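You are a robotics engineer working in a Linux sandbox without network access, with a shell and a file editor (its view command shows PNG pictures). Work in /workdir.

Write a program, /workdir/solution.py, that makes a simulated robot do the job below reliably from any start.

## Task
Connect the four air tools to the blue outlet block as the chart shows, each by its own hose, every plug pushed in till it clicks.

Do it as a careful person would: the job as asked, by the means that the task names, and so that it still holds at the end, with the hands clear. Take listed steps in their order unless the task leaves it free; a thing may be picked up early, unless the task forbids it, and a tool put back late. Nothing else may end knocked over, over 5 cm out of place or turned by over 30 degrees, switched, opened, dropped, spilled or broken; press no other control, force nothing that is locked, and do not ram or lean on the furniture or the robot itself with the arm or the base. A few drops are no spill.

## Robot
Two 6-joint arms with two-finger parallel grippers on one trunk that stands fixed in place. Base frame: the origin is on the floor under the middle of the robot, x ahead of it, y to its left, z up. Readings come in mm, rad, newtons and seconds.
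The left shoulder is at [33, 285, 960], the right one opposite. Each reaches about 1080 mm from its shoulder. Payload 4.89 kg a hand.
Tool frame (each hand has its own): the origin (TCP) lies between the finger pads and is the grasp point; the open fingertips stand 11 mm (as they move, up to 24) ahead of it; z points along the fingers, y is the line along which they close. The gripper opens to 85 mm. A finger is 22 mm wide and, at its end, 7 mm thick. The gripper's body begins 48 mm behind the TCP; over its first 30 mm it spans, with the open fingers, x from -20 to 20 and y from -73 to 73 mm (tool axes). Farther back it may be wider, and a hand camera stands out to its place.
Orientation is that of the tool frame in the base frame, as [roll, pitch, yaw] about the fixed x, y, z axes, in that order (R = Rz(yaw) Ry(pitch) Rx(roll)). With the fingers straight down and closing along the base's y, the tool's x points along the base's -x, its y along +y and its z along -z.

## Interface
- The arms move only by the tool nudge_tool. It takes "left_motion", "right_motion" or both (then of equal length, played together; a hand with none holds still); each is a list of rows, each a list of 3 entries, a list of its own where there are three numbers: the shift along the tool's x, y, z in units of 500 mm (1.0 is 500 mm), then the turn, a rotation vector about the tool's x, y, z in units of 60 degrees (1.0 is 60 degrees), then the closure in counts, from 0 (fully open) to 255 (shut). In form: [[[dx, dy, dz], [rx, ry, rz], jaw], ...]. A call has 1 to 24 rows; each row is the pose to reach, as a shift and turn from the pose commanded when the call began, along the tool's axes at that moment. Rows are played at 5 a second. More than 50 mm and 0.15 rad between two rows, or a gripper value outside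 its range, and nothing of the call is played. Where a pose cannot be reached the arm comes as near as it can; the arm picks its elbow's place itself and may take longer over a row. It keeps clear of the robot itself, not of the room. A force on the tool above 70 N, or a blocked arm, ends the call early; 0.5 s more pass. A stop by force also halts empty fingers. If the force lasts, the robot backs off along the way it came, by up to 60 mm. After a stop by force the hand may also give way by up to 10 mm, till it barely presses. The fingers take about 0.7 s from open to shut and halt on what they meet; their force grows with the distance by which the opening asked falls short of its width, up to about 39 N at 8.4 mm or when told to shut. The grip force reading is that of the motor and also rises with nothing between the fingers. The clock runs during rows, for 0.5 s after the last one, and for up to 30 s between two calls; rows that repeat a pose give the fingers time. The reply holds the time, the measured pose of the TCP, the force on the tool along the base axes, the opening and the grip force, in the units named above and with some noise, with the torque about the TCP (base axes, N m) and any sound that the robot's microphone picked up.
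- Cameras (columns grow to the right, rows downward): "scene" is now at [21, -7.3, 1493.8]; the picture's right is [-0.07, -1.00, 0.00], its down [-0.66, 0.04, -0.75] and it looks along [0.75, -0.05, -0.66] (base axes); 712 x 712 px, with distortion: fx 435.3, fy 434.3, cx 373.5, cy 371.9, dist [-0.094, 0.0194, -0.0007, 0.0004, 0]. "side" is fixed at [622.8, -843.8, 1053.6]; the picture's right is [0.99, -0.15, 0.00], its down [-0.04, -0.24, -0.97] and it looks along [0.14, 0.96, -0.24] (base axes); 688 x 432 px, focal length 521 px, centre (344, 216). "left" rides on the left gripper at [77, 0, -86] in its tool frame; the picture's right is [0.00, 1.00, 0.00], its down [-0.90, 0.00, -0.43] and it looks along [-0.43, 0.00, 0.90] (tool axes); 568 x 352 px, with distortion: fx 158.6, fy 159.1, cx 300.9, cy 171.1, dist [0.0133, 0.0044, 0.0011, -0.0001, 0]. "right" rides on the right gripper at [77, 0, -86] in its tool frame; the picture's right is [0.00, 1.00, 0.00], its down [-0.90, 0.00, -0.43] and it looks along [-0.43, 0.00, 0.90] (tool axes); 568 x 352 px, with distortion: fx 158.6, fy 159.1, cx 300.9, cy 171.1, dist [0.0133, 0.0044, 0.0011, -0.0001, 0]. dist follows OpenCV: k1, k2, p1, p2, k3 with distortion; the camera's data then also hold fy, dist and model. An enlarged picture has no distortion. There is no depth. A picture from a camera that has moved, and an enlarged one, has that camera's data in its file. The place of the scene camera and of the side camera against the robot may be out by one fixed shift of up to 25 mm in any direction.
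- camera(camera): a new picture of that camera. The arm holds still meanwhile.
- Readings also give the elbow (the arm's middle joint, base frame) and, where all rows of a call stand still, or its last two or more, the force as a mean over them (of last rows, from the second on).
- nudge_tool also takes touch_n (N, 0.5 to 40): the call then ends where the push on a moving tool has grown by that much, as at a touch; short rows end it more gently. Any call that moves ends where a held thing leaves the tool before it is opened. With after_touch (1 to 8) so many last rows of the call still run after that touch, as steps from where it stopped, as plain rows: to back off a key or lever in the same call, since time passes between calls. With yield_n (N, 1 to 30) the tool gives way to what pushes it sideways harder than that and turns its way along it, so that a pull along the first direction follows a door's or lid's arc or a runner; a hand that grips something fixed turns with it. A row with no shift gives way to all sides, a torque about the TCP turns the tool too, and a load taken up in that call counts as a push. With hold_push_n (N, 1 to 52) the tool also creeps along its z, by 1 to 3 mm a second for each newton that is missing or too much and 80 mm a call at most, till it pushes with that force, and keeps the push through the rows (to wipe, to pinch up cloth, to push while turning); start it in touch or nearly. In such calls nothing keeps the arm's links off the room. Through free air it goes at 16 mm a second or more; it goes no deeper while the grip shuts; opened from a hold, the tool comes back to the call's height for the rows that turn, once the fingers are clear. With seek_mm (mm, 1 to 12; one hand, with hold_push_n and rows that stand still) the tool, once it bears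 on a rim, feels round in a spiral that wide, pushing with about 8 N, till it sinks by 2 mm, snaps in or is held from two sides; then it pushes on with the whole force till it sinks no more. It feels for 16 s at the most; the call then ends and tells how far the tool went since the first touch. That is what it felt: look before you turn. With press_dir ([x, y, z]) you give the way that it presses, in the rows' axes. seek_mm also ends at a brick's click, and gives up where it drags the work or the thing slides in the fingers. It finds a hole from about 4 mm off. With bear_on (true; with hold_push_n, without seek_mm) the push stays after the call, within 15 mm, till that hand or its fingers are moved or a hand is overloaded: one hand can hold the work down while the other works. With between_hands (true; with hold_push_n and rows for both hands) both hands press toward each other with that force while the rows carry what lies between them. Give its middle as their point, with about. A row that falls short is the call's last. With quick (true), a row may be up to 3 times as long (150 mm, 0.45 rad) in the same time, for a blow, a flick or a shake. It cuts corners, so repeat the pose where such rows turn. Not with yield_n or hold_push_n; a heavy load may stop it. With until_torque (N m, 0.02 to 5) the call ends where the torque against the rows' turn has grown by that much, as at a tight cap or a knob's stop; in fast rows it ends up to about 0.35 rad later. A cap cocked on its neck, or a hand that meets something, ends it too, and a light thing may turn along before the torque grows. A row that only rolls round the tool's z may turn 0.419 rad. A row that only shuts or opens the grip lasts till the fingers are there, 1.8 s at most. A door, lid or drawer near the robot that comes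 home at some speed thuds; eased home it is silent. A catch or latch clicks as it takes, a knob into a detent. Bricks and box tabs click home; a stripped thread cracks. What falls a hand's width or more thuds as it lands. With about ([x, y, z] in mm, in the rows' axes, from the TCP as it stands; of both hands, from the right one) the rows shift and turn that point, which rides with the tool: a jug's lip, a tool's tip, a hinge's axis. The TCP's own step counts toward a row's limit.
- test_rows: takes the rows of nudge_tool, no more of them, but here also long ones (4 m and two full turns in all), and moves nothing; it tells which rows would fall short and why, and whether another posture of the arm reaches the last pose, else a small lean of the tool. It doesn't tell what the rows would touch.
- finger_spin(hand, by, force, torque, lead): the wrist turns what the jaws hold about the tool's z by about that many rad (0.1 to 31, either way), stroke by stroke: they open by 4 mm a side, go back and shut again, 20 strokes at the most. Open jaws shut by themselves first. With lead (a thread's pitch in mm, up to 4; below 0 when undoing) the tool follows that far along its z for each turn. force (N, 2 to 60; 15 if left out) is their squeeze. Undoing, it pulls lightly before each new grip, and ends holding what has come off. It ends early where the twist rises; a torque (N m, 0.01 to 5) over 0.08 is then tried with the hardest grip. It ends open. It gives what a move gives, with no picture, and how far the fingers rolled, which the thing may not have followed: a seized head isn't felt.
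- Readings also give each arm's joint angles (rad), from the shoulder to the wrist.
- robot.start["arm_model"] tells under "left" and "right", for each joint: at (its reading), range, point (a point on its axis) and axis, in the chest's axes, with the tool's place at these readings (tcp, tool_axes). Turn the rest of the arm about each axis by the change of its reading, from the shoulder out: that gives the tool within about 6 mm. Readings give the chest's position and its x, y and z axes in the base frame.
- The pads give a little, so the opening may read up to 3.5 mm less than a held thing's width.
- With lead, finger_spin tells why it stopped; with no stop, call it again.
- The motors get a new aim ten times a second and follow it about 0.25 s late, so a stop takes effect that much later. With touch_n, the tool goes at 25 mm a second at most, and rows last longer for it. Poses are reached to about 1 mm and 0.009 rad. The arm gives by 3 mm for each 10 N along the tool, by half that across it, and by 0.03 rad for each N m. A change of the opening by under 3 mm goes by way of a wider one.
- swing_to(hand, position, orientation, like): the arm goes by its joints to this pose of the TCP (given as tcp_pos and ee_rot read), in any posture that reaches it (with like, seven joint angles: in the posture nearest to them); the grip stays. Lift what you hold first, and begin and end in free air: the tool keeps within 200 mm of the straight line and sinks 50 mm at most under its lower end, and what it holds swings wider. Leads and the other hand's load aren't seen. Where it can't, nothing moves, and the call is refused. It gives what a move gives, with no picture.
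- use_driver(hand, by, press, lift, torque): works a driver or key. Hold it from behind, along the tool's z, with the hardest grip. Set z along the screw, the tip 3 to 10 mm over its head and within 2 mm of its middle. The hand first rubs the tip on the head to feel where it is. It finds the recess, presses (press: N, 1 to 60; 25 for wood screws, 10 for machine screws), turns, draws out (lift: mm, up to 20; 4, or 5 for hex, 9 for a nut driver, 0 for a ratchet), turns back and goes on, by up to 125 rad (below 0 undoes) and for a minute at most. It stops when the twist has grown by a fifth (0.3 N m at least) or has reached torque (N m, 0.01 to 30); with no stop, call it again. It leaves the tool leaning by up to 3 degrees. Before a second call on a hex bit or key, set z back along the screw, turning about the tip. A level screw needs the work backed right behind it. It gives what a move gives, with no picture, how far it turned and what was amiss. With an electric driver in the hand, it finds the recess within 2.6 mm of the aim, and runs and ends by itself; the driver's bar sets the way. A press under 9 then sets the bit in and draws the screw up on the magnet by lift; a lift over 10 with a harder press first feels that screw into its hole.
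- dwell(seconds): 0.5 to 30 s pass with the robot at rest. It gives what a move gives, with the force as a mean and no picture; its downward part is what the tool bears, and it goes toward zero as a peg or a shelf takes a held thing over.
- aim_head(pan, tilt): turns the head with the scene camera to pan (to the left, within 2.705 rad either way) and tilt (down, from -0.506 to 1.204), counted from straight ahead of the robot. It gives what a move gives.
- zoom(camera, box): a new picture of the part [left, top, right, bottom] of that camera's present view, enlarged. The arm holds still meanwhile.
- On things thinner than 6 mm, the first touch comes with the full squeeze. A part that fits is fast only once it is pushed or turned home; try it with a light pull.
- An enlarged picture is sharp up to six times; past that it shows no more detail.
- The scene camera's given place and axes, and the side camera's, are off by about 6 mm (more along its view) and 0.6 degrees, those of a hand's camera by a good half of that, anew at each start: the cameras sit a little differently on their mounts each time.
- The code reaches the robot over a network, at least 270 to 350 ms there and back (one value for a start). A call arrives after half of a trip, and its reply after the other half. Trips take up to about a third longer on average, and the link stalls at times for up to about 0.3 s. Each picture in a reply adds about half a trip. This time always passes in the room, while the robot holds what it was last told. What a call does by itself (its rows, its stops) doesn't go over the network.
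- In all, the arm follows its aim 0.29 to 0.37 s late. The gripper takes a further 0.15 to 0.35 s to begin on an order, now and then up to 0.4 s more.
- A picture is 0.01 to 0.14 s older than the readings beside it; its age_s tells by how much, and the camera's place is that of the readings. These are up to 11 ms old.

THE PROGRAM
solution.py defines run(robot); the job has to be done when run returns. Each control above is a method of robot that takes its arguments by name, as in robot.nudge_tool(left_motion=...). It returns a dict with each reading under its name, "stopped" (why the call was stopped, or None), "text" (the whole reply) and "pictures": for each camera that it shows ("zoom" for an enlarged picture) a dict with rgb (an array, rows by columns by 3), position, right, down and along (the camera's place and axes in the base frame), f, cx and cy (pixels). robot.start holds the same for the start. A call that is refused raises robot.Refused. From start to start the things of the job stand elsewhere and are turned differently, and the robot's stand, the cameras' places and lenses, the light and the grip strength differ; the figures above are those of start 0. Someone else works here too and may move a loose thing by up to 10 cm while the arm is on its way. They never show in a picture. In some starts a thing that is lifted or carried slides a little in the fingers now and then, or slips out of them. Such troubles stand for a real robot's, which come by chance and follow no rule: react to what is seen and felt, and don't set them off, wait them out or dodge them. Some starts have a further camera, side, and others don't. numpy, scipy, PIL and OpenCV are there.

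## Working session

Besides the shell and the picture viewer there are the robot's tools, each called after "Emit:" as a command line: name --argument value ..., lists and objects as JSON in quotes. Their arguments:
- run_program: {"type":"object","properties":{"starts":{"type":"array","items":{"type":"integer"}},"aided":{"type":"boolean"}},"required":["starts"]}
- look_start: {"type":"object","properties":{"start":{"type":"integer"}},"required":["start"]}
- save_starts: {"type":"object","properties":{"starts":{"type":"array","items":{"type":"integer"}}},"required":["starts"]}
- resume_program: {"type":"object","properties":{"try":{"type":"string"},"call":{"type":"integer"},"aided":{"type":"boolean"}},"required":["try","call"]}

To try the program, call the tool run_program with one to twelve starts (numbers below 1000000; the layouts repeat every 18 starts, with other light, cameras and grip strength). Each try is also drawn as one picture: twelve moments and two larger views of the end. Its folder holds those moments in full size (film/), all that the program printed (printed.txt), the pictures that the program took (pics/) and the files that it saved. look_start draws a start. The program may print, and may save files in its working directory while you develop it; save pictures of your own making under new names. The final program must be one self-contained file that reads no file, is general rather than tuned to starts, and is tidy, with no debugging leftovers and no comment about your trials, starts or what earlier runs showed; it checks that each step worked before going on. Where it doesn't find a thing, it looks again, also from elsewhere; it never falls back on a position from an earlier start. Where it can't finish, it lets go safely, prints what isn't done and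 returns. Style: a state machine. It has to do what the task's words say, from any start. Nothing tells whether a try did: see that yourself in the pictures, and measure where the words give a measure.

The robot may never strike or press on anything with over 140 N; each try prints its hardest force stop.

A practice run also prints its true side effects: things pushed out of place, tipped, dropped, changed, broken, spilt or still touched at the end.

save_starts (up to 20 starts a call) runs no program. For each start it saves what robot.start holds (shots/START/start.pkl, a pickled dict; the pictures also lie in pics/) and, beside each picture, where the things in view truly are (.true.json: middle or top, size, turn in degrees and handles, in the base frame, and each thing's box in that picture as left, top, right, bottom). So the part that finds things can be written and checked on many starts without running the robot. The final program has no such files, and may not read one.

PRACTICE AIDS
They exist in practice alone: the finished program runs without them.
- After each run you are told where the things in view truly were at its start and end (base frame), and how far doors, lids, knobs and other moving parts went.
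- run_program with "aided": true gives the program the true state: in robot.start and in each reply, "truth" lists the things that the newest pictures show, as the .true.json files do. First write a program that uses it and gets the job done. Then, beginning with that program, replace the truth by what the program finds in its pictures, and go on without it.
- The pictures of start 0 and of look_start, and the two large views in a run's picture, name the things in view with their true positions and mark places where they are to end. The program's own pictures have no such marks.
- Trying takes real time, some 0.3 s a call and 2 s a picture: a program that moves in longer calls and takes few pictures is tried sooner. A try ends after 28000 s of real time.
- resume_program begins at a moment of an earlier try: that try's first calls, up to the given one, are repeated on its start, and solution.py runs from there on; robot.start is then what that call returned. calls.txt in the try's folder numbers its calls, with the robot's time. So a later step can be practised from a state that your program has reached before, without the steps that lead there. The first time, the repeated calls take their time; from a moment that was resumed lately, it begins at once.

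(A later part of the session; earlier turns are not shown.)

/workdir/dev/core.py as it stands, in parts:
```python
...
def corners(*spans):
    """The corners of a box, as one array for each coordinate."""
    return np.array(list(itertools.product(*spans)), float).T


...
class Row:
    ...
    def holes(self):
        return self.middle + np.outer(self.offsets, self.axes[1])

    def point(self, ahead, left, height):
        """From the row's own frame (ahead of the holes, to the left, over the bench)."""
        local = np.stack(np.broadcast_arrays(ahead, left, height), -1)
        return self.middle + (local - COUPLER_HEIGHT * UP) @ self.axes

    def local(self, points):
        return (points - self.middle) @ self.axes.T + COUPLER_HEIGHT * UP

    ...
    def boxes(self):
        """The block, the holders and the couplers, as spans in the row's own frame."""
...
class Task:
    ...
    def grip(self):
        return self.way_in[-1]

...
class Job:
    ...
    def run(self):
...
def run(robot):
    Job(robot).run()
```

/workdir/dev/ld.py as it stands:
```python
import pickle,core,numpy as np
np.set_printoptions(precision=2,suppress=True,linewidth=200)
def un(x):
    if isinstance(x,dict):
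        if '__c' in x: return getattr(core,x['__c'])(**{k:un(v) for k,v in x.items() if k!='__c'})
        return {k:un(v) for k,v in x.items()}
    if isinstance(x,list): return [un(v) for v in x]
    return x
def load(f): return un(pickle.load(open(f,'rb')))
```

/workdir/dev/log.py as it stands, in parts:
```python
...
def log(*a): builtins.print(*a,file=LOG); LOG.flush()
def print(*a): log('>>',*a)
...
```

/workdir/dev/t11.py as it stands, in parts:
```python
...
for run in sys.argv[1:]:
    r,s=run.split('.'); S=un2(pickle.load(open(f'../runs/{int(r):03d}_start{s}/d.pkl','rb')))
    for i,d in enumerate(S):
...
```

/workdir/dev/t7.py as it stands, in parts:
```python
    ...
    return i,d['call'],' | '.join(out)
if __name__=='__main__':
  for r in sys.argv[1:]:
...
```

```bash
cd /workdir/runs; cat > ../dev/pushes.py <<'E'
import re,sys,glob
import numpy as np
for f in sorted(sum([glob.glob(f'/workdir/runs/{int(r):03d}_*/log.txt') for r in sys.argv[1:]],[])):
    L=open(f).read().split('\n'); print(f)
    st='';rows=[];task='';fit='';grip='';g0=0
    for l in L+['-- end']:
        if 'TASK' in l: task=' '.join(l.split()[1:7])+(' IN' if 'INMOUTH' in l else ''); fit=''
        if 'fit line_up' in l: fit=re.search(r'\[.*\]',l).group(0)
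        if 'place' in l: grip=l.split()[-1]; pz=re.search(r'\[.*\]',l).group(0)
        if l.startswith('--'):
            if st=='push' and rows:
                print(f'{task:38s} g{grip} {fit:17s} pz{pz.split()[-1][:-1]}',' '.join(rows))
            st=l.split()[1]; rows=[]; gl=None; x0=None
        elif st=='push' and l.startswith('   c'):
            v=[np.array(x.split(),float) for x in re.findall(r'\[([-\d\. ]+)\]',l)[:3]]
            gap=float(re.search(r'gap ([\d\.]+)',l).group(1))
            if x0 is None: x0=v[0]
            rows.append('%s%.0f'%('S' if 'seek' in l else '',-v[2][0])+('*(%.1f,%.1f)'%(v[0][0]-x0[0],v[0][2]-x0[2]) if ' snap' in l else '')+(f'<{gap}>' if gl is None or abs(gap-gl)>.5 else '')); gl=gap
E
python ../dev/pushes.py 12
```

```text
/workdir/runs/012_start21/log.txt
red 3 right tilt 0 boot                g35.7 [-2.4 -0.2  0.1]  pz16.6 0<15.5> 3 11 9 12 15 12*(9.8,0.2) 14 20
blue 4 right tilt 0 boot               g35.3 [-1.6 -0.4  0. ]  pz17.6 1<15.7> 5 8 12 13 12*(8.9,0.6) 17
yellow 5 right tilt 0 boot             g36.0 [-1.8 -0.3  0. ]  pz16.5 2<15.6> 4 7 11 16 13*(7.8,-0.3) 16 21
green 6 right tilt 0 boot              g35.7 [-2.  -0.6 -0. ]  pz16.6 1<15.6> 3 7 8 11 13 12*(8.1,0.7) 20
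blue 7 right tilt 0 boot               g35.6 [-1.6 -0.2  0. ]  pz16.7 2<15.8> 8 9 12 14 12*(7.7,1.2) 17
yellow 1 left tilt 0 boot              g35.7 [-0.9  0.3  0. ]  pz16.5 2<15.5> 4 6 8 13 15 12*(7.7,0.4) 18
red 0 left tilt 0 boot                 g36.2 [-1.2  0.8  0. ]  pz16.8 2<15.6> 4 8 12 14 12*(7.4,0.3) 14 20
green 2 left tilt 0 boot               g36.2 [-1.3  0.8 -0. ]  pz16.6 2<15.5> 7 7 10 15 13*(7.5,0.9) 14 19
/workdir/runs/012_start22/log.txt
blue 4 left tilt 0 boot                g28.3 [-0.2  0.5  0. ]  pz16.1 1<15.7> 6 7 8 12 16 17 16*(10.3,-0.8) 18
green 2 left tilt 0 boot               g27.5 [-0.8 -0.  -0. ]  pz15.6 1<15.6> 6 7 11 15 17 18 17*(10.8,-1.4) 18
yellow 1 left tilt 0 boot              g24.3 [-0.8  0.4  0. ]  pz15.6 1<15.8> 5 7 11 15 14 13*(9.8,-0.6) 17
red 0 left tilt 0 boot                 g28.1 [-0.5  0.3  0. ]  pz15.8 1<15.6> 4 6 10 12 15 12*(7.8,0.4) 17 18
red 3 right tilt 12 boot               g27.4 [-1.   0.6 -0. ]  pz20.6 3<15.6> 5<13.7> 8 12 15 16 17 18 18 19 21 22 22 22 22 0
red 3 right tilt 0 boot                g28.1 [-0.4  0.2  0. ]  pz15.7 1<15.5> 3 7 10 13 16 13*(8.7,0.1) 17
yellow 5 right tilt 0 boot             g25.1 [0.1 0.1 0. ]     pz15.7 2<15.5> 7 14 S8<13.7> 5 12 16 16 17 16 17 17 17 16 4
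yellow 5 right tilt 0 hose IN          g28.3                   pz15.4 5<4.0> 10 17 21 26 29 34
green 6 right tilt 0 boot              g27.7 [0.5 0.1 0. ]     pz15.7 4<15.8> 7 11 14 12 14*(8.6,-0.2) 18
blue 7 right tilt 0 boot               g27.4 [-0.2  0.3  0. ]  pz15.8 4<15.6> 6 9 11 15 13 14*(8.0,0.4) 18
/workdir/runs/012_start23/log.txt
blue 4 left tilt 6 boot                g39.8 [-3.   0.6 -0. ]  pz18.9 1<15.6> 5 8 12 15 12*(8.1,0.9) 14 21
green 2 left tilt 0 boot               g44.4 [-4.3  0.9 -0.1]  pz17.3 2<16.1> 4 8<14.4> 14 17 21 25 28<13.3> 30 1
green 2 left tilt 0 hose IN            g43.9                   pz14.1 3<4.0> 6 10 16 19 24 30
green 2 left tilt 0 boot IN            g43.6                   pz12.1 6<13.6> 13 18 17 19*(4.1,0.2)
yellow 1 left tilt 0 boot              g43.9 [-1.5  0.8  0. ]  pz16.4 0<15.3> 4 7 11 14 13 12*(8.8,0.7) 18
red 0 left tilt 0 boot                 g43.9 [-1.9  0.6  0. ]  pz16.3 0<15.3> 2 5 8 13 16 12*(8.8,0.6) 16 24
green 6 right tilt 0 boot              g44.1 [-1.6 -0.5  0. ]  pz16.5 0<15.4> 2 5 8 13 16 12*(8.6,0.6) 15 22
blue 7 right tilt 0 boot               g39.3 [-1.7 -0.7  0. ]  pz16.4 1<15.5> 3 6 10 14 13*(7.8,0.4) 13 18
yellow 1 left tilt 0 hose IN           g44.0                   pz13.9 4<3.5> 6 9 15 22
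yellow 5 left tilt 6 boot              g43.8 [-0.2  1.2  0.1]  pz 0<14.7> 3 5 8<13.7> 12 16 13*(8.8,-0.9) 16 21
/workdir/runs/012_start24/log.txt
blue 4 right tilt 0 boot               g22.2 [-0.1 -0.6  0.1]  pz16.5 -0<13.7> 3 6 11 14 13*(7.7,-0.4) 14 20
red 3 right tilt 0 boot                g31.9 [-2.5 -1.2 -0. ]  pz16.6 2<15.8> 6 7 13 16 12*(7.9,0.3) 16 23
yellow 5 right tilt 0 boot             g31.1 [-1.8 -1.3 -0. ]  pz16.6 1<15.6> 3 6 9 12 12 13*(9.5,0.4) 19
blue 7 right tilt 0 boot               g31.7 [-2. -1. -0.]     pz16.8 1<15.6> 5 7 11 14 12*(8.6,0.4) 16 22
green 2 left tilt 0 boot               g31.8 [-2.  1.  0.]     pz16.5 0<15.5> 3 5 8 12 14 12*(9.1,0.8) 17
green 6 right tilt 0 boot              g31.7 [-2.1 -0.8 -0.1]  pz16.5 1<15.7> 4 7 11 14 13*(7.5,1.0) 15 21
red 0 left tilt 0 boot                 g31.9 [-1.8  0.7  0. ]  pz16.6 0<15.4> 3 5 8 12 13 12*(7.9,0.4) 13 23
yellow 1 left tilt 0 boot              g32.1 [-1.3  0.6  0. ]  pz16.6 -0<15.5> 5 7 11 14 12*(8.3,0.8) 16 21
/workdir/runs/012_start25/log.txt
blue 4 left tilt 0 boot                g18.1 [-0.3  1.5 -0. ]  pz16.4 0<14.9> 3 6 9 9<13.5> 13 14 15 14 15 15 15 15 -1
blue 4 left tilt 0 hose IN             g22.1                   pz13.9 3<4.5> 6 10 15 19 22
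blue 4 left tilt 0 boot                g21.8 [-0.6  0.9 -0. ]  pz17.1 -0<15.8> 2<15.2> 5 7 10 12 14 12*(11.1,-0.4)<13.5> 14 19
green 2 left tilt 0 boot               g21.4 [-1.3  0.8 -0.1]  pz16.6 -0<15.5> 3 6 8 14 13 12*(9.7,0.9) 18
red 0 left tilt 0 boot                 g21.4 [-0.5  1.1 -0. ]  pz16.6 1<15.6> 4 7 9 13 15 12*(9.0,-0.4) 17
yellow 5 right tilt 0 boot             g19.8 [-0.9 -0.2 -0. ]  pz16.4 2<15.1> 4 7 9 13 13 12<13.6> 12*(11.0,0.1) 15 15
red 3 left tilt 0 boot                 g22.1 [ 0.   0.6 -0. ]  pz16.5 1<15.4> 4 7 11 14 17 15 14*(11.2,-0.4) 17
green 6 right tilt 0 boot              g21.7 [-0.8 -0.1 -0. ]  pz16.2 0<15.6> 3 5<16.2> 8 10 15 17 18 18 18 16<15.0> 14 15*(21.6,-0.6)<14.2> 19<13.5> 19
blue 7 right tilt 0 boot               g22.0 [-0.6 -0.1  0. ]  pz16.4 2<15.6> 5 7 11 15 16 13*(8.5,-0.5) 17
/workdir/runs/012_start26/log.txt
green 2 left tilt 0 boot               g38.6 [-1.6 -0.2 -0. ]  pz15.5 -0<15.5> 4 7 11 14 16 12*(8.9,0.4) 21
blue 4 left tilt 0 boot                g41.4 [-1.5  0.1 -0. ]  pz15.5 2<15.6> 6 7 9 13 12*(7.9,1.2) 13 21
yellow 5 right tilt 0 boot             g40.6 [-1.  -0.4  0. ]  pz16.9 2<15.6> 6 7<16.1> 11 15 12 16*(9.4,1.7) 21
yellow 1 left tilt 0 boot              g40.5 [-0.9  0.6  0. ]  pz15.7 0<15.5> 7 13 S8<13.4> 15 14 16*(11.7,3.3) 22
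red 0 left tilt 0 boot                 g41.0 [-1.4  0.1  0. ]  pz15.6 2<15.5> 4 8 11 15 12*(7.5,0.4) 15 21
blue 7 right tilt 0 boot               g41.1 [-1.1 -0.2  0. ]  pz15.5 1<15.5> 4 8 12 14 14 13*(8.7,0.7) 21
red 3 right tilt 0 boot                g40.8 [-3.5 -0.1  0. ]  pz16.5 1<13.6> 2 4 9 11 15 17 14*(11.3,0.3) 18 22
green 2 left tilt 0 boot IN            g40.9                   pz13.8 6<15.5> 12 12 15 20 24
```

```bash
cd /workdir/dev; cat > top.py <<'E'
"""top.py run.start[:from[:to]] : top-view sketches of the surveys with tasks"""
from ld import *
import sys,cv2
from core import *
COL={'red':(0,0,220),'yellow':(0,200,230),'green':(0,170,0),'blue':(230,80,0)}
def sketch(d,task,label,S=0.5):
    im=np.full((int(400*S),int(1040*S),3),235,np.uint8); row=d['row']
    def px(p):
        l=row.local(np.asarray(p)); return np.stack([(520-l[...,1])*S,(100-l[...,0])*S],-1)
    I=lambda p: tuple(int(round(v*8)) for v in p)
    cv2.polylines(im,[px(row.point(np.array([100,-235,-235,100]),np.array([430,430,-455,-455]),0)).round().astype(np.int32)],False,(150,150,150),1)
    for b in row.boxes():
        cv2.fillConvexPoly(im,cv2.convexHull(px(row.point(*corners(*b))).round().astype(np.int32)),(170,170,170))
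    segs=[]
    for h in d['hoses']:
        for a,b in zip(h.line[:-1],h.line[1:]): segs.append(((a[2]+b[2])/2,a,b,COL[h.colour],2))
        for p in h.plugs:
            if p.seen: segs.append((p.centre[2],p.centre-13*p.axis,p.centre+12*p.axis,COL[h.colour],5)); segs.append((p.centre[2],p.centre,p.centre+22*p.axis,(60,60,60),1))
    for z,a,b,c,w in sorted(segs,key=lambda s:s[0]): cv2.line(im,I(px(a)),I(px(b)),c,w,cv2.LINE_AA,3)
    if task:
        cv2.circle(im,I(px(task.grip.tcp)),60,(255,0,255),1,cv2.LINE_AA,3)
        goal=task.path[-1].tcp if task.path else row.holes[task.coupler]
        cv2.line(im,I(px(task.grip.tcp)),I(px(goal)),(255,0,255),1,cv2.LINE_AA,3)
    cv2.putText(im,label,(2,12),0,0.45,(0,0,0),1,cv2.LINE_AA); im[-1]=0; im[:,-1]=0
    return im
if __name__=='__main__':
  ims=[]
  for a in sys.argv[1:]:
    run,*rng=a.split(':'); r,s=run.split('.')
    D=load(f'../runs/{int(r):03d}_start{s}/d.pkl'); S=[]
    for d in D:
        if d['kind']=='survey': S.append([d,None])
        if d['kind']=='task': S[-1][1]=d['task']
    lo=int(rng[0]) if rng else 0; hi=int(rng[1])+1 if len(rng)>1 else len(S) if not rng else lo+1
    for i in range(lo,min(hi,len(S))): ims.append(sketch(*S[i],f'{run}:{i} c{S[i][0]["call"]}'))
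  while len(ims)%3: ims.append(ims[0]*0)
  cv2.imwrite('a.png',np.vstack([np.hstack(ims[i:i+3]) for i in range(0,len(ims),3)]))
E
python top.py 12.26:0:11 12.23:5:13
```

```text
(no output)
```

View /workdir/dev/a.png

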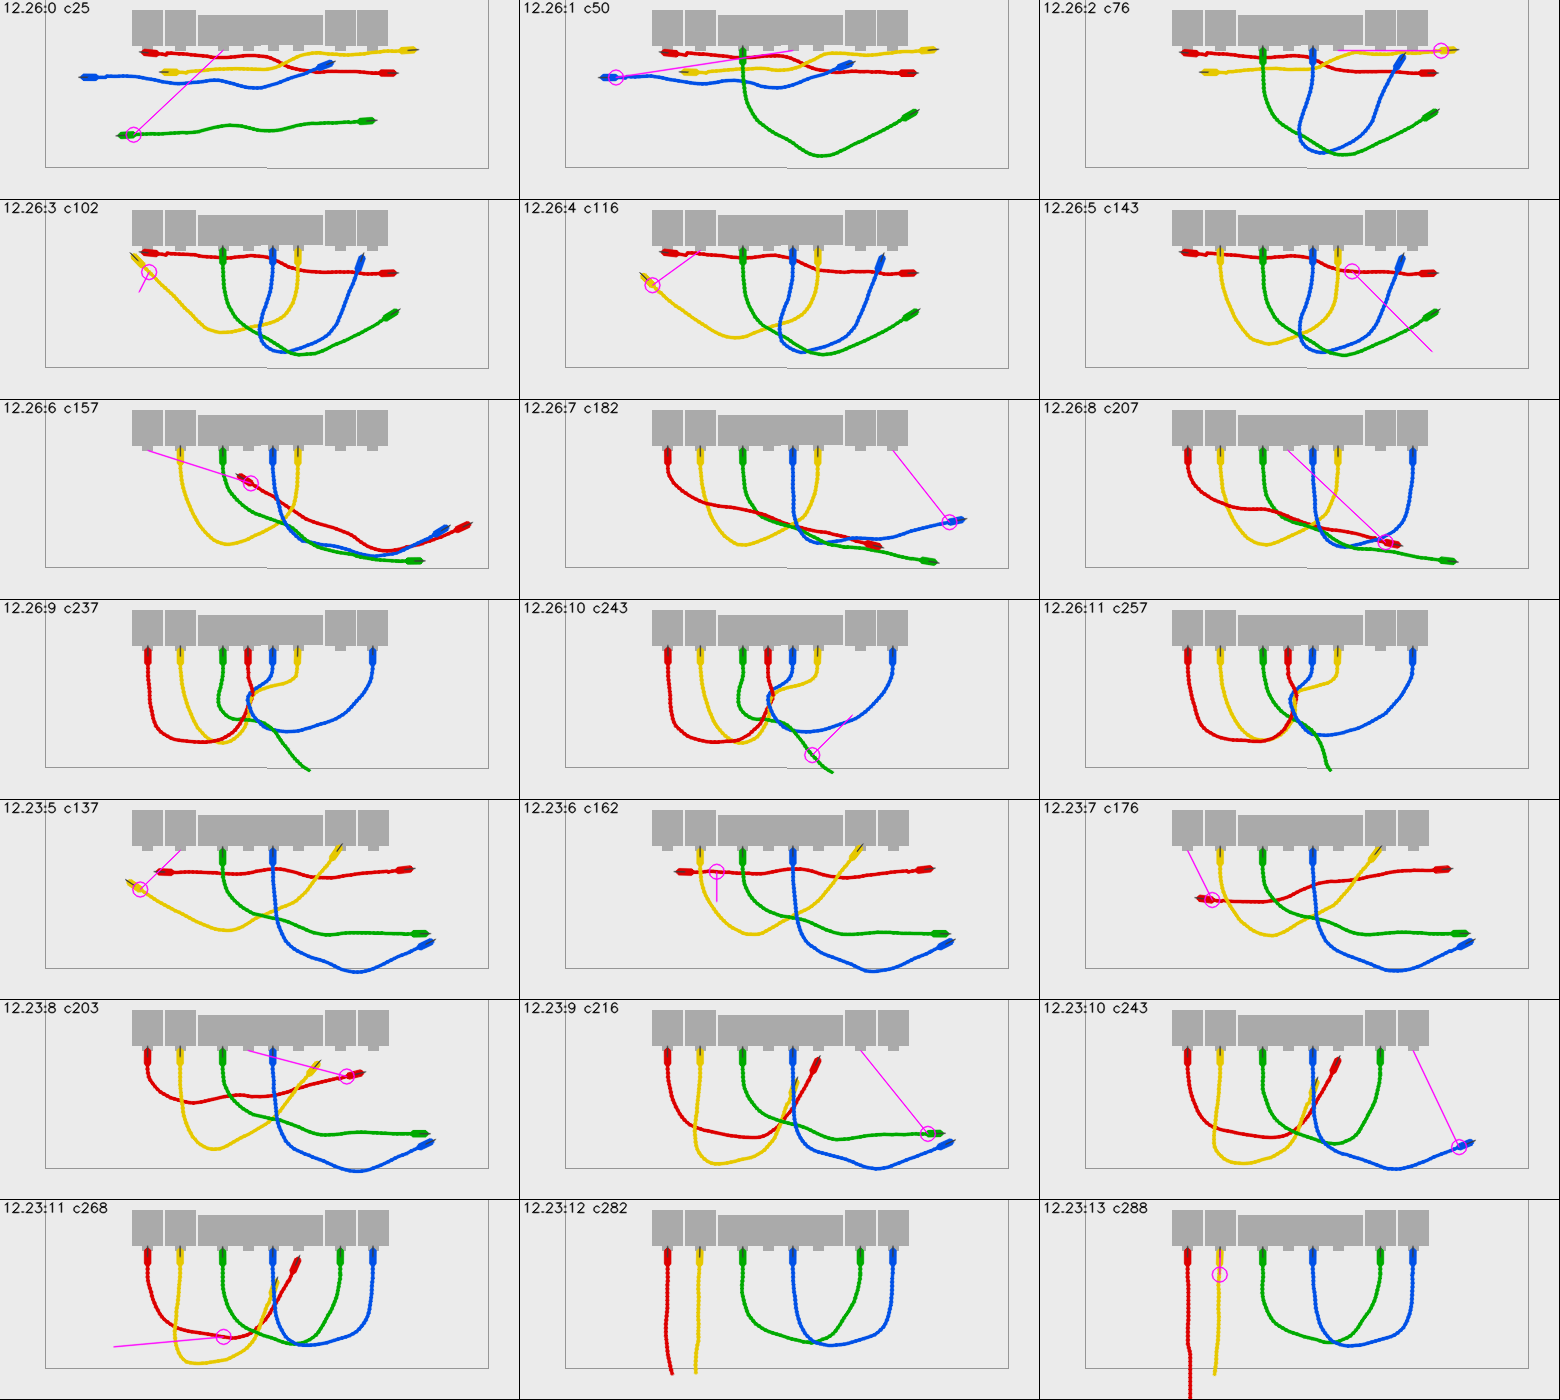

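```bash
cd /workdir/dev; python top.py 12.25:0:8 12.21:0:5 12.24:0:5 12.22:0:2 12.23:0:1 12.23:4
```

```text
(no output)
```

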